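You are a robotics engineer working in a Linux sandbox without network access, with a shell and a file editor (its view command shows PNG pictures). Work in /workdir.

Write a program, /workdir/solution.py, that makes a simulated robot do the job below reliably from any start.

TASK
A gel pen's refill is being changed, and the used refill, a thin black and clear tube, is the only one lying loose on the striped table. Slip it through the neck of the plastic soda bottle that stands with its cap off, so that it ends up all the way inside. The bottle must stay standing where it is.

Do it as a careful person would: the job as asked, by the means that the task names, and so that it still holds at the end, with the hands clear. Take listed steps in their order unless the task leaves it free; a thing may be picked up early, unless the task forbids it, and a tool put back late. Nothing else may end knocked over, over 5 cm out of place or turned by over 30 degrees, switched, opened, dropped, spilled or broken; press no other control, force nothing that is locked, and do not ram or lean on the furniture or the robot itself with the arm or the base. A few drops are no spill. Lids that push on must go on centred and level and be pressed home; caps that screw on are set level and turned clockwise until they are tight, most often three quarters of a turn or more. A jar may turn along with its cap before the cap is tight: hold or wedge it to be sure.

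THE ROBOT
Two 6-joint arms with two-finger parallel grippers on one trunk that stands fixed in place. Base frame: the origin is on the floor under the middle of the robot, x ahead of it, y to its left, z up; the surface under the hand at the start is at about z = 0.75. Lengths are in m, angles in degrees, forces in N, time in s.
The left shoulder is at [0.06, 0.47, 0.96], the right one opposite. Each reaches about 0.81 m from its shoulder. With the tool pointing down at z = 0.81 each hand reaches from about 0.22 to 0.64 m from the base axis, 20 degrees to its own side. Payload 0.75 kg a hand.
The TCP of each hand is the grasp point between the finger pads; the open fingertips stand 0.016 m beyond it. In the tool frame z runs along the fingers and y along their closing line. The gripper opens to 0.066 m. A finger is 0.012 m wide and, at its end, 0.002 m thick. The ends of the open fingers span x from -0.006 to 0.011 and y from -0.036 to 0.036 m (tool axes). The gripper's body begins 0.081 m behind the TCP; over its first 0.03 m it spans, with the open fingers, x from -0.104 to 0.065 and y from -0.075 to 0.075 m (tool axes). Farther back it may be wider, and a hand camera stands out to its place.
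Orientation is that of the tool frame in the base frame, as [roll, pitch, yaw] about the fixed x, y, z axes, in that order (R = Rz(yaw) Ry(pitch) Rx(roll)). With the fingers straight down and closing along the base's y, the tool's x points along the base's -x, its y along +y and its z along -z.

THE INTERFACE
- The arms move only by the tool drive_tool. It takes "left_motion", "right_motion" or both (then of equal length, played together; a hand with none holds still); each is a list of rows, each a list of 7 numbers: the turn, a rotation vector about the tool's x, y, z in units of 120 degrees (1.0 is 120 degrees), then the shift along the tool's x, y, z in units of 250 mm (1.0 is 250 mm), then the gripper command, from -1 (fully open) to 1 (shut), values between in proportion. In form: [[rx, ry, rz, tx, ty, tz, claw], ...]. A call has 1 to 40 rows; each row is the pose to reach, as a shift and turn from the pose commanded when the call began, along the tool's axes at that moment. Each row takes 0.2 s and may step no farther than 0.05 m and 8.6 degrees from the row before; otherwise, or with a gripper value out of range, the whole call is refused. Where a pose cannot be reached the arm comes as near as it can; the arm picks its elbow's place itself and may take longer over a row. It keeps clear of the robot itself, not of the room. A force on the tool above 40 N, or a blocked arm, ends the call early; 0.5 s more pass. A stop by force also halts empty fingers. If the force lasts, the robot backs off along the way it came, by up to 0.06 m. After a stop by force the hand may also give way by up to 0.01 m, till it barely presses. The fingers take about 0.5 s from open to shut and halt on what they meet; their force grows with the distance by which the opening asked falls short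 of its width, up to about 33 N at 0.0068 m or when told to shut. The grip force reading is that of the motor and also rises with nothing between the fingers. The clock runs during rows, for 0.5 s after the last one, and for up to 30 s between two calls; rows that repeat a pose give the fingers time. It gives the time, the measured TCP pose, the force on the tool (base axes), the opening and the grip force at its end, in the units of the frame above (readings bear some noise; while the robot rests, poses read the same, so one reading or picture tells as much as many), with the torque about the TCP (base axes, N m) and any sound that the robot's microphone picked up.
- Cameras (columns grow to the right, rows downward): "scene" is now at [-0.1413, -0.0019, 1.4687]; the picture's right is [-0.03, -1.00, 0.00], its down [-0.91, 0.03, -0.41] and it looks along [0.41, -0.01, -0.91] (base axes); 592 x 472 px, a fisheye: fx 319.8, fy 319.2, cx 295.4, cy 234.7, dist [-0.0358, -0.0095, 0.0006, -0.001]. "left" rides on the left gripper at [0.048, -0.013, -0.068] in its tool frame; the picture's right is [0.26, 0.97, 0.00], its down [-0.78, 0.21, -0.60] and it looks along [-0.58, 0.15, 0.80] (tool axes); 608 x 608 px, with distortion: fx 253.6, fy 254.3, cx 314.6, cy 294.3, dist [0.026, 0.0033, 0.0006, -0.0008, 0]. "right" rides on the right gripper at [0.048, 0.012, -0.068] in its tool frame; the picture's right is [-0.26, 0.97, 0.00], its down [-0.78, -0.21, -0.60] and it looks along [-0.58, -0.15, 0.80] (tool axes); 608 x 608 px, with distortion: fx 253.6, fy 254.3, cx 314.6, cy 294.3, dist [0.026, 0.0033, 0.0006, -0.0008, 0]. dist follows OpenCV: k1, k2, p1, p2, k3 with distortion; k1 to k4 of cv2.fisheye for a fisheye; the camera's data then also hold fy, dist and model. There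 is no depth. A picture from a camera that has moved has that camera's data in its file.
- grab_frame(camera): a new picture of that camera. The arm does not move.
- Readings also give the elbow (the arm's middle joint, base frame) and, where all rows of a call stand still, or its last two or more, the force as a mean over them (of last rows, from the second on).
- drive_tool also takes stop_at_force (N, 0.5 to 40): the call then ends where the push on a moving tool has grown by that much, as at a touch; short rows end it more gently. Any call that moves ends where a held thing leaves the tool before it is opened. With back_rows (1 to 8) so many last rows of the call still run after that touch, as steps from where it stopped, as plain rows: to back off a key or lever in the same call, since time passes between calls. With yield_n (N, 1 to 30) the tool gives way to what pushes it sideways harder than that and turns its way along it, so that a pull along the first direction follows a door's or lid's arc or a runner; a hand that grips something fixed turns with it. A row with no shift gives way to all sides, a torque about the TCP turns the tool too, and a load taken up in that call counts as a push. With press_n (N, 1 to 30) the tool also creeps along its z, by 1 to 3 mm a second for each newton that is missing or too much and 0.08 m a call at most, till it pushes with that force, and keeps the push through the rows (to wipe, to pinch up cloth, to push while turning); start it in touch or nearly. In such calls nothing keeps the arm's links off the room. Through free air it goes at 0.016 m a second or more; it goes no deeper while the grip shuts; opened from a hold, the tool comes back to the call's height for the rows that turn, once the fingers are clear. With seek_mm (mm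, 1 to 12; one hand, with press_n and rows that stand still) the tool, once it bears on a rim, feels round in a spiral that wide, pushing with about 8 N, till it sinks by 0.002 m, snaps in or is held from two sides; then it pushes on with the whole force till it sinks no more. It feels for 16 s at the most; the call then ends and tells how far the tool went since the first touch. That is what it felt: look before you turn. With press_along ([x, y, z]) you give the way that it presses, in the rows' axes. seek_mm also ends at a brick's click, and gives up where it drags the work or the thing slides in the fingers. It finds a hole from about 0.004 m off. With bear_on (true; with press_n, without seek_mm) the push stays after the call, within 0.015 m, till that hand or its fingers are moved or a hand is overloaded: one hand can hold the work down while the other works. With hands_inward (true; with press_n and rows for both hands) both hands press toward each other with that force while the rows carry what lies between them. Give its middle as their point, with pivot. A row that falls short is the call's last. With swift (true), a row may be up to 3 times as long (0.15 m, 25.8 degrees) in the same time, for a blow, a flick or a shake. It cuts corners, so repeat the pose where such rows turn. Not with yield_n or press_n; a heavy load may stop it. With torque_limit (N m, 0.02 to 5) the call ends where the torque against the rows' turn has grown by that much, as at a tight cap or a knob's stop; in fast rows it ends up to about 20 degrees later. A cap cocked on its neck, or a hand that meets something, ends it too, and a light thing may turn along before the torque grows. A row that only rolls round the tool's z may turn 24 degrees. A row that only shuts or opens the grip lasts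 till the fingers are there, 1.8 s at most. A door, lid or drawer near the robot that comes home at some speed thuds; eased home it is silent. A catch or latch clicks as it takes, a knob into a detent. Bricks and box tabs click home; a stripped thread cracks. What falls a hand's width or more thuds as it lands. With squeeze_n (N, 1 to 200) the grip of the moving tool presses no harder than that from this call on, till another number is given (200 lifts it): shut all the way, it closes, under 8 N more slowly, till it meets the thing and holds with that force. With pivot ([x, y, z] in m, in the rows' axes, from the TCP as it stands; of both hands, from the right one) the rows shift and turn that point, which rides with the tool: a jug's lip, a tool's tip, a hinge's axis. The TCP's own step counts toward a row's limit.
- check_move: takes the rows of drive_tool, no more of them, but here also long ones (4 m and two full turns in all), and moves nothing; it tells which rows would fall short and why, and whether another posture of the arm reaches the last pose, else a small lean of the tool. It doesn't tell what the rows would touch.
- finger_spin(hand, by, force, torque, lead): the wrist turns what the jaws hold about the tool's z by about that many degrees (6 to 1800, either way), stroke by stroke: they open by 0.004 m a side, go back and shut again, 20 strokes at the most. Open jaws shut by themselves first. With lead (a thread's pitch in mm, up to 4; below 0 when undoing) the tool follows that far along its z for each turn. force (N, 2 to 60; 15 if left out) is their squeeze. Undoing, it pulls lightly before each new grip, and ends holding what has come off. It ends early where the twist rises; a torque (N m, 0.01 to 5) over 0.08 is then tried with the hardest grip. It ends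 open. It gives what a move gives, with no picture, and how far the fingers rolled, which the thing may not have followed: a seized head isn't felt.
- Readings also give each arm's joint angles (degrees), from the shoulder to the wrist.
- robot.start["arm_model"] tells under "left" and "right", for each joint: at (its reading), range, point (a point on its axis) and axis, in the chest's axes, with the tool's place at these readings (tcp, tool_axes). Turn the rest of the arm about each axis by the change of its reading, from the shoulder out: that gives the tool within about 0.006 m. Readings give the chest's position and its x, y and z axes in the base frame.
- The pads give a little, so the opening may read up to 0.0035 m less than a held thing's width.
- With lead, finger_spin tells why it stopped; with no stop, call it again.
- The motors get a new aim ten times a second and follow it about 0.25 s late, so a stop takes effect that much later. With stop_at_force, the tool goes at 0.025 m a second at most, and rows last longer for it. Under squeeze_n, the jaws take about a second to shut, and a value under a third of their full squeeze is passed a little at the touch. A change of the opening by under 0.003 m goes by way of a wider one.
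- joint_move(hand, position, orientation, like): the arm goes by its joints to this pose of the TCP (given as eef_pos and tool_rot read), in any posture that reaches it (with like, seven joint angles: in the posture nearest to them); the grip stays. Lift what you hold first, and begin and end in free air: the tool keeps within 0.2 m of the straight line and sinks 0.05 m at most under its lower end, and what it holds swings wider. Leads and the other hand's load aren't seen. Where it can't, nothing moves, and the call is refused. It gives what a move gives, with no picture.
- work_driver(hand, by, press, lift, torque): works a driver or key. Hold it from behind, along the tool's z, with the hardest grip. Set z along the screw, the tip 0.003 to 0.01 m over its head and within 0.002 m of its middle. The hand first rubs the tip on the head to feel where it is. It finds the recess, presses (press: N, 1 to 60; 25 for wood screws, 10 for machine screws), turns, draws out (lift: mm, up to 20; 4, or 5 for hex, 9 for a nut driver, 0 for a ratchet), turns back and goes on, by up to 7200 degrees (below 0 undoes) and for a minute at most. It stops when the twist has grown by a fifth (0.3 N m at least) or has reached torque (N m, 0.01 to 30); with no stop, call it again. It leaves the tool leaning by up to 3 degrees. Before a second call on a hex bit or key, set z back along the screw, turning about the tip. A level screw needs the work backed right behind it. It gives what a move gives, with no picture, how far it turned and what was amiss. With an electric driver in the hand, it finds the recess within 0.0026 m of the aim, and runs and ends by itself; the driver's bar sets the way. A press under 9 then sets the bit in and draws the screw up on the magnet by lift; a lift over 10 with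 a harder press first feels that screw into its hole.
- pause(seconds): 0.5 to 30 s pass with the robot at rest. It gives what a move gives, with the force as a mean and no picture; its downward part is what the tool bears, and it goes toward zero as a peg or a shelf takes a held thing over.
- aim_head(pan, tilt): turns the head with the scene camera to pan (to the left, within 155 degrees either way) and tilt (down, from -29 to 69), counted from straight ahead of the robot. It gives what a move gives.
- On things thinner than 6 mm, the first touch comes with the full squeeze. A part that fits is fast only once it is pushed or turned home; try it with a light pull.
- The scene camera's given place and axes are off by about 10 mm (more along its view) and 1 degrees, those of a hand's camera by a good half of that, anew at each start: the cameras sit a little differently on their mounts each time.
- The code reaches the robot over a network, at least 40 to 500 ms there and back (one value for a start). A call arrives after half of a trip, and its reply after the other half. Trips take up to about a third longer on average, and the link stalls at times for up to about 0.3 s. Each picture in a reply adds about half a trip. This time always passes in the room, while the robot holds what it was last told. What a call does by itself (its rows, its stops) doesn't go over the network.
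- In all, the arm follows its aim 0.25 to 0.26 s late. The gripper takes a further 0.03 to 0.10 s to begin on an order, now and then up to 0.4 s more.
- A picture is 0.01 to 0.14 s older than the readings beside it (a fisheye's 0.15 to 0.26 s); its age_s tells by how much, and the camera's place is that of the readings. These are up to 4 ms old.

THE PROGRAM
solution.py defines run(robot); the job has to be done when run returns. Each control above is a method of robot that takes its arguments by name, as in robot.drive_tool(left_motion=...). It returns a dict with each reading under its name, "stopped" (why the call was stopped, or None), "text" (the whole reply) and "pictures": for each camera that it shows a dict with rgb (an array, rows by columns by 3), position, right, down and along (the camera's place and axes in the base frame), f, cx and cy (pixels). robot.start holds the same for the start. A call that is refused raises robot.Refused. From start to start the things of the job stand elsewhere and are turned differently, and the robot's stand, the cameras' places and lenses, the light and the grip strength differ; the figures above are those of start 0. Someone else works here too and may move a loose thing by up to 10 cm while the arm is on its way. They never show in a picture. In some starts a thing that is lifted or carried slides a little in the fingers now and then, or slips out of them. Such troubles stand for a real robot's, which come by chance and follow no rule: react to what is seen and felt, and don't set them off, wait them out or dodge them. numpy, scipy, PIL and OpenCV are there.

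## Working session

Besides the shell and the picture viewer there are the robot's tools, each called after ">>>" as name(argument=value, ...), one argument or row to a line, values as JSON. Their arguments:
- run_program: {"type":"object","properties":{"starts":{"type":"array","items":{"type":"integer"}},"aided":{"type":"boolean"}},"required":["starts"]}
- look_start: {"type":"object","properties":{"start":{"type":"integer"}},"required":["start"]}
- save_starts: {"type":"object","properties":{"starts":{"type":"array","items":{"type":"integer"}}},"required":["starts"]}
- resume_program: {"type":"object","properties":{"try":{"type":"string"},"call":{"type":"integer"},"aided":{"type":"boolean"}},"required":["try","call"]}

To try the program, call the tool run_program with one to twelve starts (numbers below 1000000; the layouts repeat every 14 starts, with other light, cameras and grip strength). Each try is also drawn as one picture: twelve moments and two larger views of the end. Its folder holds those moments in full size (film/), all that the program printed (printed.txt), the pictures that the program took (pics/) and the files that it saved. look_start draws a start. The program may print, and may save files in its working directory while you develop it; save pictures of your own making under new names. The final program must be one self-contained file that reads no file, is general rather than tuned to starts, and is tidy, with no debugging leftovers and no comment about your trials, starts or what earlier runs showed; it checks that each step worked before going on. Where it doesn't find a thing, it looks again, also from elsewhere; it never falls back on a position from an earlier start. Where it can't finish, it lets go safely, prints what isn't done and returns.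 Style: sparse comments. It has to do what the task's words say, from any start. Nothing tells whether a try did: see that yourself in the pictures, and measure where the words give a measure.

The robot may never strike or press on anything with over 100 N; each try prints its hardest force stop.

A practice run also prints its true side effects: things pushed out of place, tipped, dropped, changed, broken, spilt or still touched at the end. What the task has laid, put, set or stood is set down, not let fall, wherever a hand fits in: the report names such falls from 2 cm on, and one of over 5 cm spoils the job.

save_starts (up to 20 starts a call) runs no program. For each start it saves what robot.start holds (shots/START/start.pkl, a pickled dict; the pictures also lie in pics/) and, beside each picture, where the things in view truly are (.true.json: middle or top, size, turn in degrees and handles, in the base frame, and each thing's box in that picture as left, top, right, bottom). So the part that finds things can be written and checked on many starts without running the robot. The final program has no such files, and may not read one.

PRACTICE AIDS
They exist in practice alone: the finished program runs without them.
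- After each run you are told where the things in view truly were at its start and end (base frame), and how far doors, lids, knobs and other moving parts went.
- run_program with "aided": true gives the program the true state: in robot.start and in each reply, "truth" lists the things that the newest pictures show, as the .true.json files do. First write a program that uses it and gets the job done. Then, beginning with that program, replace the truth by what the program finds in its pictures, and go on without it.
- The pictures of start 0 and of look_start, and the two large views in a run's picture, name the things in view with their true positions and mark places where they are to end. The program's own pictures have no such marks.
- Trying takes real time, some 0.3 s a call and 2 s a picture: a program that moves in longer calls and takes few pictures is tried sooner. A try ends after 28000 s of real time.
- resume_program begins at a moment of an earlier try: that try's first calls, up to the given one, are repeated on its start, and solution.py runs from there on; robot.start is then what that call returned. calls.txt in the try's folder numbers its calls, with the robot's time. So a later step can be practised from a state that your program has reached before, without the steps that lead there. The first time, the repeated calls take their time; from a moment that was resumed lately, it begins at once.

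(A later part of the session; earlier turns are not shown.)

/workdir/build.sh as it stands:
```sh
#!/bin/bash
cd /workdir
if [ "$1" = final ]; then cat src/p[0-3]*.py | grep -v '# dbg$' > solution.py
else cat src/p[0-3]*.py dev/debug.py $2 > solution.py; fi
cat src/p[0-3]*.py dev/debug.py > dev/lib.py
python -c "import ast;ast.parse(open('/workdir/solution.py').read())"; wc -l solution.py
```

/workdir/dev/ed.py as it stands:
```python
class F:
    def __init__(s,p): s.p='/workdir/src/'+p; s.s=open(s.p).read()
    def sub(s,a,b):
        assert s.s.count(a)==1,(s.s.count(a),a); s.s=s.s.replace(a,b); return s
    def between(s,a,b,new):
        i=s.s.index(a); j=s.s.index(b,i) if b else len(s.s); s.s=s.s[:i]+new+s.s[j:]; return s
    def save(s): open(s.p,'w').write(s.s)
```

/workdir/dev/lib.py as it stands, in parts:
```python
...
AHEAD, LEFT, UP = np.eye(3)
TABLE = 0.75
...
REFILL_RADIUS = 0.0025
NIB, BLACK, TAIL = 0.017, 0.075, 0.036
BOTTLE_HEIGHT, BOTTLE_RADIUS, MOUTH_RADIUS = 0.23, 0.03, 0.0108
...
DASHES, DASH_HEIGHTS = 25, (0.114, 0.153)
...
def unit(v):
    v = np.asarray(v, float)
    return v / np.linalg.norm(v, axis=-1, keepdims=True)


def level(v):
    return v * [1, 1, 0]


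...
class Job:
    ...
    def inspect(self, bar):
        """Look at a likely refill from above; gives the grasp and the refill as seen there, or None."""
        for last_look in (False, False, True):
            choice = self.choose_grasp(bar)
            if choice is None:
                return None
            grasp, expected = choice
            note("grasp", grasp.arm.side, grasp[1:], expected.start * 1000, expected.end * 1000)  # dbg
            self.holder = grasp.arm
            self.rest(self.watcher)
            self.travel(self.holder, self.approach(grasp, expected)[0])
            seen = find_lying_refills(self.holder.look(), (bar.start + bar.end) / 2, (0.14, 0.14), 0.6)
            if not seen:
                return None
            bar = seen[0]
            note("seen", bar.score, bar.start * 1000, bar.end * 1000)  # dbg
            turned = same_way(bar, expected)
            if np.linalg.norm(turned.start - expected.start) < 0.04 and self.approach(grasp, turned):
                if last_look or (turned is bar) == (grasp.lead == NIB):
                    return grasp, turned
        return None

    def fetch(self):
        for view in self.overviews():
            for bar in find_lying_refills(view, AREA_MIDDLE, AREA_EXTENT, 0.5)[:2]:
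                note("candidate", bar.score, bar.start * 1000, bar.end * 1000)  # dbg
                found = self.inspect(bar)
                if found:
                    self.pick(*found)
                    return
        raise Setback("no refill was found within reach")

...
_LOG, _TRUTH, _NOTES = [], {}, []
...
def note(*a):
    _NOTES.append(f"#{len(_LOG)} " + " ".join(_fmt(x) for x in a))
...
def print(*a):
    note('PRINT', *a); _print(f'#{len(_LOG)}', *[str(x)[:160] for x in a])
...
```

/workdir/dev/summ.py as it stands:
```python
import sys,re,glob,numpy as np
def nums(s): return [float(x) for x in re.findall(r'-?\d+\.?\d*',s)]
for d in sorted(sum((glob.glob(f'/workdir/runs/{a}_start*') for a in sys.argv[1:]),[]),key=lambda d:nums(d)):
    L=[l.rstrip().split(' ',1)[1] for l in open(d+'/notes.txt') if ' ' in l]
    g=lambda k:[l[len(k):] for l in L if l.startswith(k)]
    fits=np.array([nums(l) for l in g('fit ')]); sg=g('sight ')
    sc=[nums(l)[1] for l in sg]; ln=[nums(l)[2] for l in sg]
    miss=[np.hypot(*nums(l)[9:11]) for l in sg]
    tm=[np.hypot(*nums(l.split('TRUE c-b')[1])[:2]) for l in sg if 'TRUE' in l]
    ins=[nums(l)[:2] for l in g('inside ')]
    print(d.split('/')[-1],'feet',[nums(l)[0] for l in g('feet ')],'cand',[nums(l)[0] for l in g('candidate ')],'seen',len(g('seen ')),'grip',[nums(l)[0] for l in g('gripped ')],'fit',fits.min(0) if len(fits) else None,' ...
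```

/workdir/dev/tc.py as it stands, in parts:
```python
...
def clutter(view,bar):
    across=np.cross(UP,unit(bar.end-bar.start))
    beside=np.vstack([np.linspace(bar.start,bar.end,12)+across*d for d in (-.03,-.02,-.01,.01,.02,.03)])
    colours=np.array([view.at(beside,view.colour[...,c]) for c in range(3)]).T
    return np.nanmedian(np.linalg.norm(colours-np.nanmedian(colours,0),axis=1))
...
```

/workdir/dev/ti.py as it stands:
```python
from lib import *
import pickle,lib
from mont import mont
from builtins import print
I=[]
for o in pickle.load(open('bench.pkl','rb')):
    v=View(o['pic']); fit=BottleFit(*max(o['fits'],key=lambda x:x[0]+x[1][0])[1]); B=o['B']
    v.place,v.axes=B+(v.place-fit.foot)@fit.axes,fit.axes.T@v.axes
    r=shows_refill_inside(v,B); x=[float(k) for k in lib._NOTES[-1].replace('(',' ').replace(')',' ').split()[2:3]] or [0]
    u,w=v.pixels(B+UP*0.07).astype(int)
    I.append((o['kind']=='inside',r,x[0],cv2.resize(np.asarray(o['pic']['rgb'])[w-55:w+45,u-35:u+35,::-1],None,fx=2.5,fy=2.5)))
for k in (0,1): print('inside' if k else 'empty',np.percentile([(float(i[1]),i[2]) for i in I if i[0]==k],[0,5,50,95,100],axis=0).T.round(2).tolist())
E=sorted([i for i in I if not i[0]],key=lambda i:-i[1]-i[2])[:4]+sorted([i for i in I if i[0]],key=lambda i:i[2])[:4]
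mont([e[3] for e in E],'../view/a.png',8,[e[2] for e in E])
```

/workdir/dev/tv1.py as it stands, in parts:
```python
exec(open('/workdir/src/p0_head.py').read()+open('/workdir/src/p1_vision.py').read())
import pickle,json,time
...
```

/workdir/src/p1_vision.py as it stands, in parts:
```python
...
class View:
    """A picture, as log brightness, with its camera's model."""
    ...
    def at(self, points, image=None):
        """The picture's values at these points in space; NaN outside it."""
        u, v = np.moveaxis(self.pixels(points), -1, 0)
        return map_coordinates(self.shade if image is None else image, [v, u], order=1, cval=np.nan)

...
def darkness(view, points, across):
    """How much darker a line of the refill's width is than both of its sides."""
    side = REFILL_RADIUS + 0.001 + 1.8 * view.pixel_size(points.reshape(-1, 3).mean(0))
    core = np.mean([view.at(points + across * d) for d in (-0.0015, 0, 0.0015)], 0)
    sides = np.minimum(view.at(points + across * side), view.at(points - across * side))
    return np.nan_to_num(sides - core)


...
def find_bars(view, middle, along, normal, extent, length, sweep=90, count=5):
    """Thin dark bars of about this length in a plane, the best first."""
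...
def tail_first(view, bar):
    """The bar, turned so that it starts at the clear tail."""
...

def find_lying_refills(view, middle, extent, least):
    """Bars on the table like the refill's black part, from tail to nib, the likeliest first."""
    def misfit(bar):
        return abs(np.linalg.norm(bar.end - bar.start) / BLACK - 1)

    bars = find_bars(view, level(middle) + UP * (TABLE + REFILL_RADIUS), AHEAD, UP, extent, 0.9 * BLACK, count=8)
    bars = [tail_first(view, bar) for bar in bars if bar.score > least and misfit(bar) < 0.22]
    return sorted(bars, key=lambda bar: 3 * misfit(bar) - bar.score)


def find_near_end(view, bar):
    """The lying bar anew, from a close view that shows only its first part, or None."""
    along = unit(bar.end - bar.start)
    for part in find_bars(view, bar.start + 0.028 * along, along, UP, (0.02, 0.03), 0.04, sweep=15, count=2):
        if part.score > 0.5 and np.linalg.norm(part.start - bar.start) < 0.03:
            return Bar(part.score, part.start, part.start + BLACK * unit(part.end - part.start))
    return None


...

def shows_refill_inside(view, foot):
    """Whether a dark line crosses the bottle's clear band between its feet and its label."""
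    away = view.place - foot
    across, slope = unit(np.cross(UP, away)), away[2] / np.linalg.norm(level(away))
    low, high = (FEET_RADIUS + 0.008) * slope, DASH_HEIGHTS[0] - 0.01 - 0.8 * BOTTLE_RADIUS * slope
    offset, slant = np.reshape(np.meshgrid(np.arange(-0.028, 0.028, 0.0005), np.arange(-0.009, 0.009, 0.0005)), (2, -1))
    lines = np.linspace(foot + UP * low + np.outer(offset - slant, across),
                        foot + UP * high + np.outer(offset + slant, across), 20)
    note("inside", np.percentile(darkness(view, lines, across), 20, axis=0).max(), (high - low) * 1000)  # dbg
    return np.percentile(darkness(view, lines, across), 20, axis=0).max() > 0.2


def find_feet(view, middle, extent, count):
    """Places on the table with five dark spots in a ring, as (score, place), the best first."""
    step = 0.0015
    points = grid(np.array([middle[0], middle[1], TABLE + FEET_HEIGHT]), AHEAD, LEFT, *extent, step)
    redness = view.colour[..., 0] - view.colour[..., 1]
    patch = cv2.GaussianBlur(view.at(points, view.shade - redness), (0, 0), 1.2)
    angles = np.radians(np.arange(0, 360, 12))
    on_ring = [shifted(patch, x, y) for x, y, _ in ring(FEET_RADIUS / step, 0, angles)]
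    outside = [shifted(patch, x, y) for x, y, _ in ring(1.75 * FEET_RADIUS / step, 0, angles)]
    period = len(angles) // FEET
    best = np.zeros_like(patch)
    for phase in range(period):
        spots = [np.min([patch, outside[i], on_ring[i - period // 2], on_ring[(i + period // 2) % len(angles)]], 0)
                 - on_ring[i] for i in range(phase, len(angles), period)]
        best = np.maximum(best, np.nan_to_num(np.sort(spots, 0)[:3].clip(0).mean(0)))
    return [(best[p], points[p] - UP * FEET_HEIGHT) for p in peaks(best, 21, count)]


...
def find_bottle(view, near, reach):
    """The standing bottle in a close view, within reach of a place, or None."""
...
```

View /workdir/view/a.png

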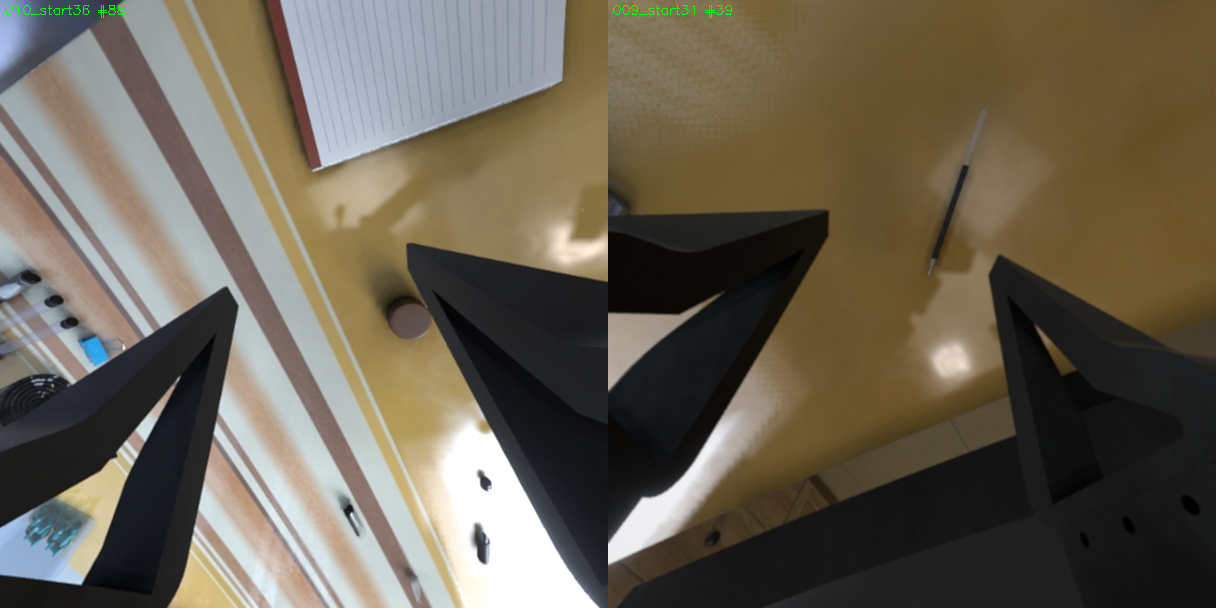

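```bash
cd /workdir/dev && python ti.py && python - <<'E'
from ed import F
f=F('p1_vision.py')
f.between('def find_lying_refills','def find_near_end','''def clutter(view, bar):
    """How much the colour varies on both sides of a lying bar."""
    across = np.cross(UP, unit(bar.end - bar.start))
    beside = np.vstack([np.linspace(bar.start, bar.end, 12) + across * 0.01 * d for d in (-3, -2, -1, 1, 2, 3)])
    colours = np.nan_to_num([view.at(beside, channel) for channel in np.moveaxis(view.colour, -1, 0)]).T
    return np.median(np.linalg.norm(colours - np.median(colours, 0), axis=1))


def find_lying_refills(view, middle, extent, least_score, most_clutter):
    """Bars on the bare table like the refill's black part, from tail to nib, the likeliest first."""
    def misfit(bar):
        return abs(np.linalg.norm(bar.end - bar.start) / BLACK - 1)

    bars = find_bars(view, level(middle) + UP * (TABLE + REFILL_RADIUS), AHEAD, UP, extent, 0.9 * BLACK, count=8)
    bars = [tail_first(view, bar) for bar in bars
            if bar.score > least_score and misfit(bar) < 0.22 and clutter(view, bar) < most_clutter]
    return sorted(bars, key=lambda bar: 3 * misfit(bar) + 2 * clutter(view, bar) - bar.score)


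''')
f.between('def shows_refill_inside','def find_feet','''def shows_refill_inside(view, foot):
    """Whether a dark line shows through the bottle just under its label."""
    away = view.place - foot
    across, slope = unit(np.cross(UP, away)), away[2] / np.linalg.norm(level(away))
    top = foot + UP * (DASH_HEIGHTS[0] - 0.01 - 0.8 * BOTTLE_RADIUS * slope)
    offset, slant = np.reshape(np.mgrid[-0.028:0.028:0.0005, -0.012:0.012:0.001], (2, -1))
    lines = np.linspace(top + np.outer(offset, across), top - UP * 0.02 + np.outer(offset + slant, across), 20)
    note("inside", np.percentile(darkness(view, lines, across), 25, axis=0).max(), slope)  # dbg
    return np.percentile(darkness(view, lines, across), 25, axis=0).max() > 0.2


''')
f.save()
F('p3_job.py').sub('(0.14, 0.14), 0.6)','(0.14, 0.14), 0.6, 0.6)').sub('AREA_EXTENT, 0.5)','AREA_EXTENT, 0.5, 0.24)').save()
E
cd .. && ./build.sh && cd dev && python ti.py && cat > t2.py <<'E'
import pickle,glob,lib
from lib import *
from builtins import print
for d in sorted(glob.glob('../runs/00[89]_start*')+glob.glob('../runs/010_start*')):
    L=pickle.load(open(d+'/log.pkl','rb')); t=L[0][2]['truth']; t=t['things'] if isinstance(t,dict) else t
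    B=level(np.array([o for o in t if o['name']=='soda bottle'][0]['centre']))+UP*TABLE
    o=[]
    for n in [l.split() for l in open(d+'/notes.txt')]:
        if n[1:2]==['inside']:
            v=View(list(L[int(n[0][1:])-1][2]['pictures'].values())[0]); fit=find_bottle(v,B,.14)
            v.place,v.axes=B+(v.place-fit.foot)@fit.axes,fit.axes.T@v.axes
            shows_refill_inside(v,B); o.append(n[2]+'>'+lib._NOTES[-1].split()[2])
    print(d[8:],*o)
E
python t2.py
```

```text
empty [[0.0, 0.0, 0.0, 0.0, 0.0], [0.0, 0.0, 0.01, 0.03, 0.04]]
inside [[1.0, 1.0, 1.0, 1.0, 1.0], [0.4, 0.43, 0.6, 0.77, 0.89]]
1054 solution.py
empty [[0.0, 0.0, 0.0, 0.0, 0.0], [0.0, 0.0, 0.01, 0.03, 0.04]]
inside [[1.0, 1.0, 1.0, 1.0, 1.0], [0.4, 0.43, 0.6, 0.77, 0.89]]Traceback (most recent call last):
  File "/workdir/dev/ti.py", line 13, in <module>
    E=sorted([i for i in I if not i[0]],key=lambda i:-i[1]-i[2])[:4]+sorted([i for i in I if i[0]],key=lambda i:i[2])[:4]
      ~~~~~~^^^^^^^^^^^^^^^^^^^^^^^^^^^^^^^^^^^^^^^^^^^^^^^^^^^^
  File "/workdir/dev/ti.py", line 13, in <lambda>
    E=sorted([i for i in I if not i[0]],key=lambda i:-i[1]-i[2])[:4]+sorted([i for i in I if i[0]],key=lambda i:i[2])[:4]
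                                                     ^^^^^
TypeError: The numpy boolean negative, the `-` operator, is not supported, use the `~` operator or the logical_not function instead.
Traceback (most recent call last):
  File "/workdir/dev/ti.py", line 13, in <module>
    E=sorted([i for i in I if not i[0]],key=lambda i:-i[1]-i[2])[:4]+sorted([i for i in I if i[0]],key=lambda i:i[2])[:4]
      ~~~~~~^^^^^^^^^^^^^^^^^^^^^^^^^^^^^^^^^^^^^^^^^^^^^^^^^^^^
  File "/workdir/dev/ti.py", line 13, in <lambda>
    E=sorted([i for i in I if not i[0]],key=lambda i:-i[1]-i[2])[:4]+sorted([i for i in I if i[0]],key=lambda i:i[2])[:4]
                                                     ^^^^^
TypeError: The numpy boolean negative, the `-` operator, is not supported, use the `~` operator or the logical_not function instead.
Traceback (most recent call last):
  File "/workdir/dev/t2.py", line 4, in <module>
    L=pickle.load(open(sys.argv[1],'rb')); a=sys.argv[2]
                       ~~~~~~~~^^^
IndexError: list index out of range
```

```bash
cd /workdir/dev && sed -i 's/-i\[1\]-i\[2\]/-i[2]/' ti.py && python - <<'E'
from ed import F
f=F('p1_vision.py')
f.between('def find_lying_refills','def find_near_end','''def clutter(view, bar):
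    """How much the colour varies on both sides of a lying bar."""
    across = np.cross(UP, unit(bar.end - bar.start))
    beside = np.vstack([np.linspace(bar.start, bar.end, 12) + across * 0.01 * d for d in (-3, -2, -1, 1, 2, 3)])
    colours = np.nan_to_num([view.at(beside, channel) for channel in np.moveaxis(view.colour, -1, 0)]).T
    return np.median(np.linalg.norm(colours - np.median(colours, 0), axis=1))


def find_lying_refills(view, middle, extent, least_score, most_clutter):
    """Bars on the bare table like the refill's black part, from tail to nib, the likeliest first."""
    def misfit(bar):
        return abs(np.linalg.norm(bar.end - bar.start) / BLACK - 1)

    bars = find_bars(view, level(middle) + UP * (TABLE + REFILL_RADIUS), AHEAD, UP, extent, 0.9 * BLACK, count=8)
    bars = [tail_first(view, bar) for bar in bars
            if bar.score > least_score and misfit(bar) < 0.22 and clutter(view, bar) < most_clutter]
    return sorted(bars, key=lambda bar: 3 * misfit(bar) + 2 * clutter(view, bar) - bar.score)


''')
f.between('def shows_refill_inside','def find_feet','''def shows_refill_inside(view, foot):
    """Whether a dark line shows through the bottle just under its label."""
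    away = view.place - foot
    across, slope = unit(np.cross(UP, away)), away[2] / np.linalg.norm(level(away))
    top = foot + UP * (DASH_HEIGHTS[0] - 0.01 - 0.8 * BOTTLE_RADIUS * slope)
    offset, slant = np.reshape(np.mgrid[-0.028:0.028:0.0005, -0.012:0.012:0.001], (2, -1))
    lines = np.linspace(top + np.outer(offset, across), top - UP * 0.02 + np.outer(offset + slant, across), 20)
    note("inside", np.percentile(darkness(view, lines, across), 25, axis=0).max(), slope)  # dbg
    return np.percentile(darkness(view, lines, across), 25, axis=0).max() > 0.2


''')
f.save()
F('p3_job.py').sub('(0.14, 0.14), 0.6)','(0.14, 0.14), 0.6, 0.6)').sub('AREA_EXTENT, 0.5)','AREA_EXTENT, 0.5, 0.24)').save()
E
cd .. && ./build.sh && cd dev && python ti.py; cat > t2.py <<'E'
import pickle,glob,lib
from lib import *
from builtins import print
for d in sorted(glob.glob('../runs/00[89]_start*')+glob.glob('../runs/010_start*')):
    L=pickle.load(open(d+'/log.pkl','rb')); t=L[0][2]['truth']; t=t['things'] if isinstance(t,dict) else t
    B=level(np.array([o for o in t if o['name']=='soda bottle'][0]['centre']))+UP*TABLE
    o=[]
    for n in [l.split() for l in open(d+'/notes.txt')]:
        if n[1:2]==['inside']:
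            v=View(list(L[int(n[0][1:])-1][2]['pictures'].values())[0]); fit=find_bottle(v,B,.14)
            v.place,v.axes=B+(v.place-fit.foot)@fit.axes,fit.axes.T@v.axes
            shows_refill_inside(v,B); o.append(n[2]+'>'+lib._NOTES[-1].split()[2])
    print(d[8:],*o)
E
python t2.py
```

```text
1062 solution.py
empty [[0.0, 0.0, 0.0, 0.0, 0.0], [0.0, 0.0, 0.01, 0.04, 0.04]]
inside [[1.0, 1.0, 1.0, 1.0, 1.0], [0.41, 0.45, 0.62, 0.88, 1.06]]
008_start31 0.01>0.01
008_start33
008_start35
008_start37 0.01>0.01 0.03>0.04 0.03>0.03 0.03>0.03 0.01>0.01 0.03>0.03 0.02>0.02 0.02>0.02 0.01>0.02 0.03>0.03 0.01>0.02
008_start39 0.59>0.59 0.57>0.60
009_start31 -0.00>-0.00 0.51>0.51 0.43>0.43
009_start33
009_start37 0.01>0.01 0.56>0.56 0.61>0.64
009_start39 0.53>0.54 0.86>0.91
010_start33 0.05>0.27 0.03>0.17 0.62>0.62 0.58>0.58
010_start36 0.05>0.39 0.29>0.39 0.05>0.39 0.05>0.43 0.66>0.68 0.62>0.64
```

```bash
cd /workdir && sed -i 's/25, axis=0).max() > 0.2$/25, axis=0).max() > 0.14/' src/p1_vision.py && ./build.sh && grep -c inject solution.py
```

```text
1062 solution.py
0
```

>>> run_program(
  starts=[100,101,102,103,104,105,106,107,108,109,110,111],
)

```text
start 100: the program ran to its end; ended at 125 s after 59 calls; force stops 0; side effects: none; picture: runs/011_start100/film.png
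truly, at the start (base frame, m): old refill middle [0.381, 0.136, 0.752], turned 0.0 degrees; soda bottle middle [0.311, -0.163, 0.865], turned 173.0 degrees
truly, at the end (base frame, m): old refill middle [0.306, -0.161, 0.815], turned -105.0 degrees; soda bottle middle [0.311, -0.163, 0.865], turned 172.0 degrees; wooden bead middle [0.436, 0.408, 0.771], turned -90.0 degrees; wooden bead middle [0.445, 0.421, 0.771], turned 35.0 degrees; wooden bead middle [0.45, 0.435, 0.771], turned 160.0 degrees; wooden bead middle [0.45, 0.401, 0.771], turned -65.0 degrees; wooden bead middle [0.459, 0.414, 0.771], turned 60.0 degrees; wooden bead middle [0.464, 0.428, 0.771], turned -175.0 degrees; case lid middle [0.484, 0.431, 0.779], turned to -0.0 degrees (shut 0.0, open 170.0); wooden bead middle [0.465, 0.394, 0.771], turned -40.0 degrees; wooden bead middle [0.473, 0.407, 0.771], turned 85.0 degrees; wooden bead middle [0.478, 0.421, 0.771], turned -150.0 degrees; bead case middle [0.484, 0.431, 0.771], turned -117.0 degrees; wooden bead middle [0.479, 0.387, 0.771], turned -14.0 degrees; wooden bead middle [0.492, 0.414, 0.771], turned -125.0 degrees; wooden bead middle [0.488, 0.4, 0.771], turned 109.0 degrees
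truly, parts that move: case lid turns from 0 (shut) to 170 (open) degrees: -0 at the start, -0 to -0 on the way, -0 at the end
#60 The refill is in the bottle.
calls 60 pics 15 cpu 10

start 101: the program ran to its end; ended at 122 s after 59 calls; force stops 0; side effects: none; picture: runs/011_start101/film.png
truly, at the start (base frame, m): old refill middle [0.431, 0.086, 0.752], turned 0.0 degrees; soda bottle middle [0.461, -0.094, 0.865], turned 118.0 degrees
truly, at the end (base frame, m): old refill middle [0.458, -0.091, 0.815], turned -108.0 degrees; soda bottle middle [0.461, -0.094, 0.865], turned 118.0 degrees; wooden bead middle [0.5, 0.385, 0.771], turned 160.0 degrees; wooden bead middle [0.486, 0.358, 0.771], turned -90.0 degrees; wooden bead middle [0.495, 0.371, 0.771], turned 35.0 degrees
#60 The refill is in the bottle.
calls 60 pics 15 cpu 9

start 102: the program ran to its end; ended at 126 s after 58 calls; force stops 0; side effects: none; picture: runs/011_start102/film.png
truly, at the start (base frame, m): old refill middle [0.381, 0.186, 0.752], turned 0.0 degrees; soda bottle middle [0.506, -0.057, 0.865], turned 102.0 degrees
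truly, at the end (base frame, m): old refill middle [0.5, -0.059, 0.816], turned -91.0 degrees; soda bottle middle [0.506, -0.057, 0.865], turned 102.0 degrees; wooden bead middle [0.436, 0.458, 0.771], turned -90.0 degrees; wooden bead middle [0.445, 0.471, 0.771], turned 35.0 degrees; wooden bead middle [0.45, 0.485, 0.771], turned 160.0 degrees; wooden bead middle [0.45, 0.451, 0.771], turned -65.0 degrees; wooden bead middle [0.459, 0.464, 0.771], turned 60.0 degrees; wooden bead middle [0.464, 0.478, 0.771], turned -175.0 degrees; case lid middle [0.484, 0.481, 0.779], turned to -0.0 degrees (shut 0.0, open 170.0); wooden bead middle [0.465, 0.444, 0.771], turned -40.0 degrees; wooden bead middle [0.473, 0.457, 0.771], turned 85.0 degrees; wooden bead middle [0.478, 0.471, 0.771], turned -150.0 degrees; wooden bead middle [0.479, 0.437, 0.771], turned -14.0 degrees; wooden bead middle [0.488, 0.45, 0.771], turned 109.0 degrees; bead case middle [0.484, 0.481, 0.771], turned -117.0 degrees; wooden bead middle [0.492, 0.463, 0.771], turned -125.0 degrees
truly, parts that move: case lid turns from 0 (shut) to 170 (open) degrees: -0 at the start, -0 to -0 on the way, -0 at the end
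#59 The refill is in the bottle.
calls 59 pics 15 cpu 9

start 103: the program ran to its end; ended at 123 s after 61 calls; force stops 0; side effects: none; picture: runs/011_start103/film.png
truly, at the start (base frame, m): old refill middle [0.431, 0.036, 0.752], turned 0.0 degrees; soda bottle middle [0.463, -0.203, 0.865], turned 3.0 degrees
truly, at the end (base frame, m): old refill middle [0.458, -0.2, 0.815], turned -99.0 degrees; soda bottle middle [0.463, -0.203, 0.865], turned 3.0 degrees
#62 The refill is in the bottle.
calls 62 pics 15 cpu 9

start 104: the program ran to its end; ended at 104 s after 60 calls; force stops 0; side effects: none; picture: runs/011_start104/film.png
truly, at the start (base frame, m): old refill middle [0.381, 0.086, 0.752], turned 0.0 degrees; soda bottle middle [0.394, -0.22, 0.865], turned -150.0 degrees; wooden bead middle [0.45, 0.385, 0.771], turned 160.0 degrees
truly, at the end (base frame, m): old refill middle [0.394, -0.207, 0.817], turned -138.0 degrees; soda bottle middle [0.394, -0.22, 0.865], turned -150.0 degrees; wooden bead middle [0.45, 0.385, 0.771], turned 160.0 degrees; wooden bead middle [0.445, 0.371, 0.771], turned 35.0 degrees; wooden bead middle [0.436, 0.358, 0.771], turned -90.0 degrees; wooden bead middle [0.464, 0.378, 0.771], turned -175.0 degrees; case lid middle [0.484, 0.381, 0.779], turned to -0.0 degrees (shut 0.0, open 170.0); wooden bead middle [0.459, 0.364, 0.771], turned 60.0 degrees; wooden bead middle [0.45, 0.351, 0.771], turned -65.0 degrees; wooden bead middle [0.478, 0.371, 0.771], turned -150.0 degrees; wooden bead middle [0.473, 0.357, 0.771], turned 85.0 degrees; wooden bead middle [0.465, 0.344, 0.771], turned -40.0 degrees; bead case middle [0.484, 0.381, 0.771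], turned -117.0 degrees; wooden bead middle [0.492, 0.364, 0.771], turned -125.0 degrees; wooden bead middle [0.479, 0.337, 0.771], turned -14.0 degrees; wooden bead middle [0.488, 0.35, 0.771], turned 109.0 degrees
truly, parts that move: case lid turns from 0 (shut) to 170 (open) degrees: -0 at the start, -0 to -0 on the way, -0 at the end
#61 The refill is in the bottle.
calls 61 pics 15 cpu 9

start 105: the program ran to its end; ended at 111 s after 57 calls; force stops 0; side effects: none; picture: runs/011_start105/film.png
truly, at the start (base frame, m): old refill middle [0.381, 0.036, 0.752], turned 0.0 degrees; soda bottle middle [0.425, -0.136, 0.865], turned 80.0 degrees; wooden bead middle [0.45, 0.335, 0.771], turned 160.0 degrees; wooden bead middle [0.445, 0.321, 0.771], turned 35.0 degrees; wooden bead middle [0.436, 0.308, 0.771], turned -90.0 degrees; wooden bead middle [0.464, 0.328, 0.771], turned -175.0 degrees; case lid middle [0.484, 0.331, 0.779], turned to -0.0 degrees (shut 0.0, open 170.0)
truly, at the end (base frame, m): old refill middle [0.421, -0.14, 0.815], turned -91.0 degrees; soda bottle middle [0.425, -0.136, 0.865], turned 80.0 degrees; wooden bead middle [0.45, 0.335, 0.771], turned 160.0 degrees; wooden bead middle [0.445, 0.321, 0.771], turned 35.0 degrees; wooden bead middle [0.436, 0.308, 0.771], turned -90.0 degrees; case lid middle [0.484, 0.331, 0.779], turned to -0.0 degrees (shut 0.0, open 170.0); wooden bead middle [0.464, 0.328, 0.771], turned -175.0 degrees; wooden bead middle [0.459, 0.314, 0.771], turned 60.0 degrees
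truly, parts that move: case lid turns from 0 (shut) to 170 (open) degrees: -0 at the start, -0 to -0 on the way, -0 at the end
#58 The refill is in the bottle.
calls 58 pics 15 cpu 9

start 106: the program ran to its end; ended at 112 s after 63 calls; force stops 0; side effects: none; picture: runs/011_start106/film.png
truly, at the start (base frame, m): old refill middle [0.381, 0.086, 0.752], turned 0.0 degrees; soda bottle middle [0.457, -0.179, 0.865], turned 24.0 degrees; wooden bead middle [0.45, 0.385, 0.771], turned 160.0 degrees; wooden bead middle [0.445, 0.371, 0.771], turned 35.0 degrees; wooden bead middle [0.436, 0.358, 0.771], turned -90.0 degrees; wooden bead middle [0.464, 0.378, 0.771], turned -175.0 degrees; case lid middle [0.484, 0.381, 0.779], turned to -0.0 degrees (shut 0.0, open 170.0); wooden bead middle [0.459, 0.364, 0.771], turned 60.0 degrees; wooden bead middle [0.45, 0.351, 0.771], turned -65.0 degrees; wooden bead middle [0.478, 0.371, 0.771], turned -150.0 degrees; wooden bead middle [0.473, 0.357, 0.771], turned 85.0 degrees; wooden bead middle [0.465, 0.344, 0.771], turned -40.0 degrees; bead case middle [0.484, 0.381, 0.771], turned -117.0 degrees; wooden bead middle [0.492, 0.363, 0.771], turned -125.0 degrees
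truly, at the end (base frame, m): old refill middle [0.47, -0.188, 0.818], turned -128.0 degrees; soda bottle middle [0.457, -0.179, 0.865], turned 24.0 degrees; wooden bead middle [0.45, 0.385, 0.771], turned 160.0 degrees; wooden bead middle [0.445, 0.371, 0.771], turned 35.0 degrees; wooden bead middle [0.436, 0.358, 0.771], turned -90.0 degrees; wooden bead middle [0.464, 0.378, 0.771], turned -175.0 degrees; case lid middle [0.484, 0.381, 0.779], turned to -0.0 degrees (shut 0.0, open 170.0); wooden bead middle [0.459, 0.364, 0.771], turned 60.0 degrees; wooden bead middle [0.45, 0.351, 0.771], turned -65.0 degrees; wooden bead middle [0.478, 0.371, 0.771], turned -150.0 degrees; wooden bead middle [0.473, 0.357, 0.771], turned 85.0 degrees; wooden bead middle [0.465, 0.344, 0.771], turned -40.0 degrees; bead case middle [0.484, 0.381, 0.771], turned -117.0 degrees; wooden bead middle [0.479, 0.337, 0.771], turned -14.0 degrees; wooden bead middle [0.488, 0.35, 0.771], turned 109.0 degrees
truly, parts that move: case lid turns from 0 (shut) to 170 (open) degrees: -0 at the start, -0 to -0 on the way, -0 at the end
#64 The refill is in the bottle.
calls 64 pics 17 cpu 11

start 107: the program ran to its end; ended at 100 s after 55 calls; force stops 0; side effects: none; picture: runs/011_start107/film.png
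truly, at the start (base frame, m): old refill middle [0.431, 0.136, 0.752], turned 0.0 degrees; soda bottle middle [0.481, -0.024, 0.865], turned 66.0 degrees
truly, at the end (base frame, m): old refill middle [0.479, -0.023, 0.814], turned -120.0 degrees; soda bottle middle [0.481, -0.024, 0.865], turned 66.0 degrees; wooden bead middle [0.486, 0.408, 0.771], turned -90.0 degrees; wooden bead middle [0.495, 0.421, 0.771], turned 35.0 degrees; wooden bead middle [0.5, 0.435, 0.771], turned 160.0 degrees; wooden bead middle [0.5, 0.401, 0.771], turned -65.0 degrees; wooden bead middle [0.509, 0.414, 0.771], turned 60.0 degrees; wooden bead middle [0.514, 0.428, 0.771], turned -175.0 degrees; case lid middle [0.534, 0.431, 0.779], turned to -0.0 degrees (shut 0.0, open 170.0); wooden bead middle [0.515, 0.394, 0.771], turned -40.0 degrees
truly, parts that move: case lid turns from 0 (shut) to 170 (open) degrees: -0 at the start, -0 to -0 on the way, -0 at the end; upper notebook cover turns from 0 (shut) to 178 (open) degrees: -0 at the start, -0 to -0 on the way, -0 at the end; lower notebook cover turns from 0 (shut) to 178 (open) degrees: -0 at the start, -0 to -0 on the way, -0 at the end
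#56 The refill is in the bottle.
calls 56 pics 15 cpu 10

start 108: the program ran to its end; ended at 99 s after 56 calls; force stops 0; side effects: none; picture: runs/011_start108/film.png
truly, at the start (base frame, m): old refill middle [0.381, 0.186, 0.752], turned 0.0 degrees; soda bottle middle [0.456, -0.092, 0.865], turned -56.0 degrees
truly, at the end (base frame, m): old refill middle [0.458, -0.105, 0.817], turned -94.0 degrees; soda bottle middle [0.456, -0.092, 0.865], turned -56.0 degrees; wooden bead middle [0.436, 0.458, 0.771], turned -90.0 degrees; wooden bead middle [0.445, 0.471, 0.771], turned 35.0 degrees; wooden bead middle [0.45, 0.485, 0.771], turned 160.0 degrees; wooden bead middle [0.45, 0.451, 0.771], turned -65.0 degrees; wooden bead middle [0.459, 0.464, 0.771], turned 60.0 degrees; wooden bead middle [0.464, 0.478, 0.771], turned -175.0 degrees; case lid middle [0.484, 0.481, 0.779], turned to -0.0 degrees (shut 0.0, open 170.0); wooden bead middle [0.465, 0.444, 0.771], turned -40.0 degrees; wooden bead middle [0.473, 0.457, 0.771], turned 85.0 degrees; wooden bead middle [0.478, 0.471, 0.771], turned -150.0 degrees; wooden bead middle [0.479, 0.437, 0.771], turned -14.0 degrees; wooden bead middle [0.488, 0.45, 0.771], turned 109.0 degrees; bead case middle [0.484, 0.481, 0.771], turned -117.0 degrees; wooden bead middle [0.492, 0.464, 0.771], turned -125.0 degrees
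truly, parts that move: case lid turns from 0 (shut) to 170 (open) degrees: -0 at the start, -0 to -0 on the way, -0 at the end
#57 The refill is in the bottle.
calls 57 pics 15 cpu 9

start 109: the program ran to its end; ended at 112 s after 61 calls; force stops 0; side effects: none; picture: runs/011_start109/film.png
truly, at the start (base frame, m): old refill middle [0.431, 0.086, 0.752], turned 0.0 degrees; soda bottle middle [0.372, -0.074, 0.865], turned -37.0 degrees
truly, at the end (base frame, m): old refill middle [0.368, -0.074, 0.815], turned -133.0 degrees; soda bottle middle [0.372, -0.074, 0.865], turned -37.0 degrees; wooden bead middle [0.5, 0.385, 0.771], turned 160.0 degrees; wooden bead middle [0.486, 0.358, 0.771], turned -90.0 degrees; wooden bead middle [0.495, 0.371, 0.771], turned 35.0 degrees
truly, parts that move: case lid turns from 0 (shut) to 170 (open) degrees: -0 at the start, -0 to -0 on the way, -0 at the end
#62 The refill is in the bottle.
calls 62 pics 15 cpu 10

start 110: the program ran to its end; ended at 105 s after 58 calls; force stops 0; side effects: none; picture: runs/011_start110/film.png
truly, at the start (base frame, m): old refill middle [0.381, 0.086, 0.752], turned 0.0 degrees; soda bottle middle [0.31, -0.195, 0.865], turned -22.0 degrees
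truly, at the end (base frame, m): old refill middle [0.293, -0.198, 0.818], turned -139.0 degrees; soda bottle middle [0.31, -0.195, 0.865], turned -22.0 degrees; wooden bead middle [0.45, 0.385, 0.771], turned 160.0 degrees; wooden bead middle [0.445, 0.371, 0.771], turned 35.0 degrees; wooden bead middle [0.436, 0.358, 0.771], turned -90.0 degrees; wooden bead middle [0.464, 0.378, 0.771], turned -175.0 degrees; case lid middle [0.484, 0.381, 0.779], turned to -0.0 degrees (shut 0.0, open 170.0); wooden bead middle [0.459, 0.364, 0.771], turned 60.0 degrees; wooden bead middle [0.45, 0.351, 0.771], turned -65.0 degrees; wooden bead middle [0.478, 0.371, 0.771], turned -150.0 degrees; wooden bead middle [0.473, 0.357, 0.771], turned 85.0 degrees; wooden bead middle [0.465, 0.344, 0.771], turned -40.0 degrees; bead case middle [0.484, 0.381, 0.771], turned -117.0 degrees
truly, parts that move: case lid turns from 0 (shut) to 170 (open) degrees: -0 at the start, -0 to -0 on the way, -0 at the end
#59 The refill is in the bottle.
calls 59 pics 15 cpu 10

start 111: the program ran to its end; ended at 113 s after 60 calls; force stops 0; side effects: none; picture: runs/011_start111/film.png
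truly, at the start (base frame, m): old refill middle [0.381, 0.036, 0.752], turned 0.0 degrees; soda bottle middle [0.328, -0.177, 0.865], turned -16.0 degrees; wooden bead middle [0.436, 0.308, 0.771], turned -90.0 degrees; case lid middle [0.484, 0.331, 0.779], turned to -0.0 degrees (shut 0.0, open 170.0)
truly, at the end (base frame, m): old refill middle [0.312, -0.18, 0.818], turned -133.0 degrees; soda bottle middle [0.328, -0.177, 0.865], turned -16.0 degrees; wooden bead middle [0.45, 0.335, 0.771], turned 160.0 degrees; wooden bead middle [0.445, 0.321, 0.771], turned 35.0 degrees; wooden bead middle [0.436, 0.308, 0.771], turned -90.0 degrees; wooden bead middle [0.464, 0.328, 0.771], turned -175.0 degrees; case lid middle [0.484, 0.331, 0.779], turned to -0.0 degrees (shut 0.0, open 170.0); wooden bead middle [0.459, 0.314, 0.771], turned 60.0 degrees
truly, parts that move: case lid turns from 0 (shut) to 170 (open) degrees: -0 at the start, -0 to -0 on the way, -0 at the end
#61 The refill is in the bottle.
calls 61 pics 15 cpu 9
```

```bash
cd /workdir && python dev/summ.py 011 | cut -c1-210; python -c "
import random; random.seed(5)
for k in range(4): print([ (n:=random.randrange(1000,999000))-n%14+[3,5,11,5][i%4] for i in range(12)])"
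```

```text
011_start100 feet [0.28] cand [0.83] seen 1 grip [3.6] fit [0.21 0.81] held 0.97 61-75 miss 15 2 1 1 true  in [[0.69, 1.67], [0.68, 1.62]] bring 15
011_start101 feet [0.24] cand [0.94] seen 1 grip [3.7] fit [0.18 0.84] held 0.95 63-78 miss 10 3 2 2 true  in [[0.62, 1.61], [0.57, 1.6]] bring 16
011_start102 feet [0.3] cand [0.77] seen 1 grip [3.7] fit [0.22 0.84] held 0.96 69-79 miss 19 3 1 1 true  in [[0.6, 1.63], [0.65, 1.71]] bring 15
011_start103 feet [0.16] cand [0.75] seen 1 grip [4.0] fit [0.22 0.86] held 0.97 68-80 miss 15 2 4 3 true  in [[0.61, 1.65], [0.55, 1.63]] bring 19
011_start104 feet [0.1] cand [0.68] seen 1 grip [3.6] fit [0.17 0.83] held 0.92 63-74 miss 8 4 1 0 true  in [[0.51, 1.64], [0.66, 1.58]] bring 15
011_start105 feet [0.3] cand [0.83] seen 1 grip [3.8] fit [0.31 0.88] held 0.93 60-85 miss 35 3 1 2 true  in [[0.62, 1.61], [0.71, 1.59]] bring 14
011_start106 feet [0.25] cand [0.8] seen 1 grip [4.0] fit [0.29 0.83] held 0.78 57-74 miss 4 7 0 3 1 true  in [[0.64, 1.61], [0.64, 1.63]] bring 17
011_start107 feet [0.24] cand [0.69] seen 1 grip [4.0] fit [0.05 0.22] held 0.76 62-79 miss 3 3 0 2 true  in [[0.53, 1.64], [0.54, 1.61]] bring 13
011_start108 feet [0.19] cand [0.68] seen 1 grip [3.5] fit [0.22 0.82] held 0.93 60-78 miss 12 1 1 0 true  in [[0.44, 1.57], [0.47, 1.53]] bring 14
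011_start109 feet [0.24] cand [0.84] seen 1 grip [4.0] fit [0.12 0.83] held 0.93 69-80 miss 16 1 1 0 true  in [[0.51, 1.59], [0.4, 1.69]] bring 17
011_start110 feet [0.3] cand [0.76] seen 1 grip [3.7] fit [0.16 0.85] held 0.94 64-74 miss 19 2 1 0 true  in [[0.65, 1.61], [0.7, 1.63]] bring 14
011_start111 feet [0.37] cand [0.83] seen 1 grip [3.7] fit [0.36 0.85] held 0.85 60-74 miss 12 0 1 1 true  in [[0.67, 1.62], [0.69, 1.63]] bring 17
[654153, 268847, 778831, 376955, 834823, 724981, 989237, 883391, 776835, 684703, 968125, 556785]
[31405, 882173, 489241, 814651, 990181, 262155, 681503, 55375, 945661, 165471, 119711, 390857]
[492845, 911629, 259557, 400251, 571175, 107931, 602823, 262435, 14745, 767695, 228267, 428979]
[294059, 191917, 961867, 910593, 803911, 409351, 168361, 799937, 836867, 76417, 146507, 648947]
```

>>> run_program(
  starts=[654153,268847,778831,376955,834823,724981,989237,883391,776835,684703,968125,556785],
)

```text
start 654153: the program ran to its end; ended at 108 s after 58 calls; force stops 0; side effects: none; picture: runs/012_start654153/film.png
truly, at the start (base frame, m): old refill middle [0.431, 0.086, 0.752], turned 0.0 degrees; soda bottle middle [0.461, -0.094, 0.865], turned 118.0 degrees
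truly, at the end (base frame, m): old refill middle [0.461, -0.093, 0.814], turned -128.0 degrees; soda bottle middle [0.461, -0.094, 0.865], turned 118.0 degrees; wooden bead middle [0.5, 0.385, 0.771], turned 160.0 degrees; wooden bead middle [0.486, 0.358, 0.771], turned -90.0 degrees; wooden bead middle [0.495, 0.371, 0.771], turned 35.0 degrees
#59 The refill is in the bottle.
calls 59 pics 15 cpu 9

start 268847: the program ran to its end; ended at 105 s after 58 calls; force stops 0; side effects: none; picture: runs/012_start268847/film.png
truly, at the start (base frame, m): old refill middle [0.431, 0.036, 0.752], turned 0.0 degrees; soda bottle middle [0.463, -0.203, 0.865], turned 4.0 degrees
truly, at the end (base frame, m): old refill middle [0.457, -0.201, 0.816], turned -93.0 degrees; soda bottle middle [0.463, -0.203, 0.865], turned 3.0 degrees
#59 The refill is in the bottle.
calls 59 pics 15 cpu 9

start 778831: the program ran to its end; ended at 104 s after 58 calls; force stops 0; side effects: none; picture: runs/012_start778831/film.png
truly, at the start (base frame, m): old refill middle [0.431, 0.086, 0.752], turned 0.0 degrees; soda bottle middle [0.372, -0.074, 0.865], turned -37.0 degrees
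truly, at the end (base frame, m): old refill middle [0.384, -0.069, 0.817], turned -126.0 degrees; soda bottle middle [0.372, -0.074, 0.865], turned -37.0 degrees; wooden bead middle [0.5, 0.385, 0.771], turned 160.0 degrees; wooden bead middle [0.486, 0.358, 0.771], turned -90.0 degrees; wooden bead middle [0.495, 0.371, 0.771], turned 35.0 degrees
truly, parts that move: case lid turns from 0 (shut) to 170 (open) degrees: -0 at the start, -0 to -0 on the way, -0 at the end; upper notebook cover turns from 0 (shut) to 178 (open) degrees: -0 at the start, -0 to -0 on the way, -0 at the end; lower notebook cover turns from 0 (shut) to 178 (open) degrees: -0 at the start, -0 to -0 on the way, -0 at the end
#59 The refill is in the bottle.
calls 59 pics 15 cpu 10

start 376955: the program ran to its end; ended at 101 s after 56 calls; force stops 0; side effects: none; picture: runs/012_start376955/film.png
truly, at the start (base frame, m): old refill middle [0.431, 0.036, 0.752], turned 0.0 degrees; soda bottle middle [0.463, -0.203, 0.865], turned 3.0 degrees
truly, at the end (base frame, m): old refill middle [0.479, -0.197, 0.818], turned -100.0 degrees; soda bottle middle [0.463, -0.203, 0.865], turned 3.0 degrees
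#57 The refill is in the bottle.
calls 57 pics 15 cpu 10

start 834823: the program ran to its end; ended at 122 s after 59 calls; force stops 0; side effects: none; picture: runs/012_start834823/film.png
truly, at the start (base frame, m): old refill middle [0.431, 0.086, 0.752], turned 0.0 degrees; soda bottle middle [0.461, -0.094, 0.865], turned 118.0 degrees
truly, at the end (base frame, m): old refill middle [0.459, -0.095, 0.814], turned -134.0 degrees; soda bottle middle [0.461, -0.094, 0.865], turned 118.0 degrees; wooden bead middle [0.5, 0.385, 0.771], turned 160.0 degrees; wooden bead middle [0.486, 0.358, 0.771], turned -90.0 degrees; wooden bead middle [0.495, 0.371, 0.771], turned 35.0 degrees
#60 The refill is in the bottle.
calls 60 pics 16 cpu 10

start 724981: the program ran to its end; ended at 102 s after 57 calls; force stops 0; side effects: none; picture: runs/012_start724981/film.png
truly, at the start (base frame, m): old refill middle [0.431, 0.036, 0.752], turned 0.0 degrees; soda bottle middle [0.463, -0.203, 0.865], turned 3.0 degrees
truly, at the end (base frame, m): old refill middle [0.459, -0.202, 0.815], turned -101.0 degrees; soda bottle middle [0.463, -0.203, 0.865], turned 3.0 degrees
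#58 The refill is in the bottle.
calls 58 pics 15 cpu 9

start 989237: the program ran to its end; ended at 124 s after 59 calls; force stops 0; side effects: none; picture: runs/012_start989237/film.png
truly, at the start (base frame, m): old refill middle [0.431, 0.086, 0.752], turned 0.0 degrees; soda bottle middle [0.372, -0.074, 0.865], turned -37.0 degrees
truly, at the end (base frame, m): old refill middle [0.378, -0.089, 0.818], turned -137.0 degrees; soda bottle middle [0.372, -0.074, 0.865], turned -37.0 degrees; wooden bead middle [0.5, 0.385, 0.771], turned 160.0 degrees; wooden bead middle [0.486, 0.358, 0.771], turned -90.0 degrees; wooden bead middle [0.495, 0.371, 0.771], turned 35.0 degrees
truly, parts that move: case lid turns from 0 (shut) to 170 (open) degrees: -0 at the start, -0 to -0 on the way, -0 at the end; upper notebook cover turns from 0 (shut) to 178 (open) degrees: -0 at the start, -0 to -0 on the way, -0 at the end; lower notebook cover turns from 0 (shut) to 178 (open) degrees: -0 at the start, -0 to -0 on the way, -0 at the end
#60 The refill is in the bottle.
calls 60 pics 15 cpu 10

start 883391: the program ran to its end; ended at 104 s after 60 calls; force stops 0; side effects: none; picture: runs/012_start883391/film.png
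truly, at the start (base frame, m): old refill middle [0.431, 0.036, 0.752], turned 0.0 degrees; soda bottle middle [0.463, -0.203, 0.865], turned 3.0 degrees
truly, at the end (base frame, m): old refill middle [0.46, -0.199, 0.815], turned -93.0 degrees; soda bottle middle [0.463, -0.203, 0.865], turned 3.0 degrees
#61 The refill is in the bottle.
calls 61 pics 15 cpu 10

start 776835: the program ran to its end; ended at 105 s after 57 calls; force stops 0; side effects: none; picture: runs/012_start776835/film.png
truly, at the start (base frame, m): old refill middle [0.431, 0.086, 0.752], turned 0.0 degrees; soda bottle middle [0.461, -0.094, 0.865], turned 118.0 degrees
truly, at the end (base frame, m): old refill middle [0.46, -0.092, 0.814], turned -120.0 degrees; soda bottle middle [0.461, -0.094, 0.865], turned 118.0 degrees; wooden bead middle [0.5, 0.385, 0.771], turned 160.0 degrees; wooden bead middle [0.486, 0.358, 0.771], turned -90.0 degrees; wooden bead middle [0.495, 0.371, 0.771], turned 35.0 degrees
truly, parts that move: paper drawer slides from 0 (shut) to 300 (open) mm: 0 at the start, 0 to 0 on the way, 0 at the end
#58 The refill is in the bottle.
calls 58 pics 15 cpu 9

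start 684703: the program ran to its end; ended at 111 s after 56 calls; force stops 0; side effects: none; picture: runs/012_start684703/film.png
truly, at the start (base frame, m): old refill middle [0.431, 0.036, 0.752], turned 0.0 degrees; soda bottle middle [0.463, -0.203, 0.865], turned 3.0 degrees
truly, at the end (base frame, m): old refill middle [0.464, -0.201, 0.814], turned -84.0 degrees; soda bottle middle [0.463, -0.203, 0.865], turned 4.0 degrees
truly, parts that move: case lid turns from 0 (shut) to 170 (open) degrees: -0 at the start, -0 to -0 on the way, -0 at the end; upper notebook cover turns from 0 (shut) to 178 (open) degrees: -0 at the start, -0 to -0 on the way, -0 at the end; lower notebook cover turns from 0 (shut) to 178 (open) degrees: -0 at the start, -0 to -0 on the way, -0 at the end
#57 The refill is in the bottle.
calls 57 pics 15 cpu 10

start 968125: the program ran to its end; ended at 116 s after 58 calls; force stops 0; side effects: none; picture: runs/012_start968125/film.png
truly, at the start (base frame, m): old refill middle [0.431, 0.086, 0.752], turned 0.0 degrees; soda bottle middle [0.372, -0.074, 0.865], turned -37.0 degrees
truly, at the end (base frame, m): old refill middle [0.368, -0.063, 0.817], turned -119.0 degrees; soda bottle middle [0.372, -0.074, 0.865], turned -37.0 degrees; wooden bead middle [0.5, 0.385, 0.771], turned 160.0 degrees; wooden bead middle [0.486, 0.358, 0.771], turned -90.0 degrees; wooden bead middle [0.495, 0.371, 0.771], turned 35.0 degrees; wooden bead middle [0.514, 0.378, 0.771], turned -175.0 degrees; wooden bead middle [0.5, 0.351, 0.771], turned -65.0 degrees; wooden bead middle [0.509, 0.364, 0.771], turned 60.0 degrees; case lid middle [0.534, 0.381, 0.779], turned to -0.0 degrees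 (shut 0.0, open 170.0)
truly, parts that move: case lid turns from 0 (shut) to 170 (open) degrees: -0 at the start, -0 to -0 on the way, -0 at the end
#59 The refill is in the bottle.
calls 59 pics 15 cpu 10

start 556785: the program ran to its end; ended at 103 s after 58 calls; force stops 0; side effects: none; picture: runs/012_start556785/film.png
truly, at the start (base frame, m): old refill middle [0.431, 0.036, 0.752], turned 0.0 degrees; soda bottle middle [0.463, -0.203, 0.865], turned 3.0 degrees
truly, at the end (base frame, m): old refill middle [0.481, -0.202, 0.818], turned -100.0 degrees; soda bottle middle [0.463, -0.203, 0.865], turned 3.0 degrees
#59 The refill is in the bottle.
calls 59 pics 15 cpu 10
```

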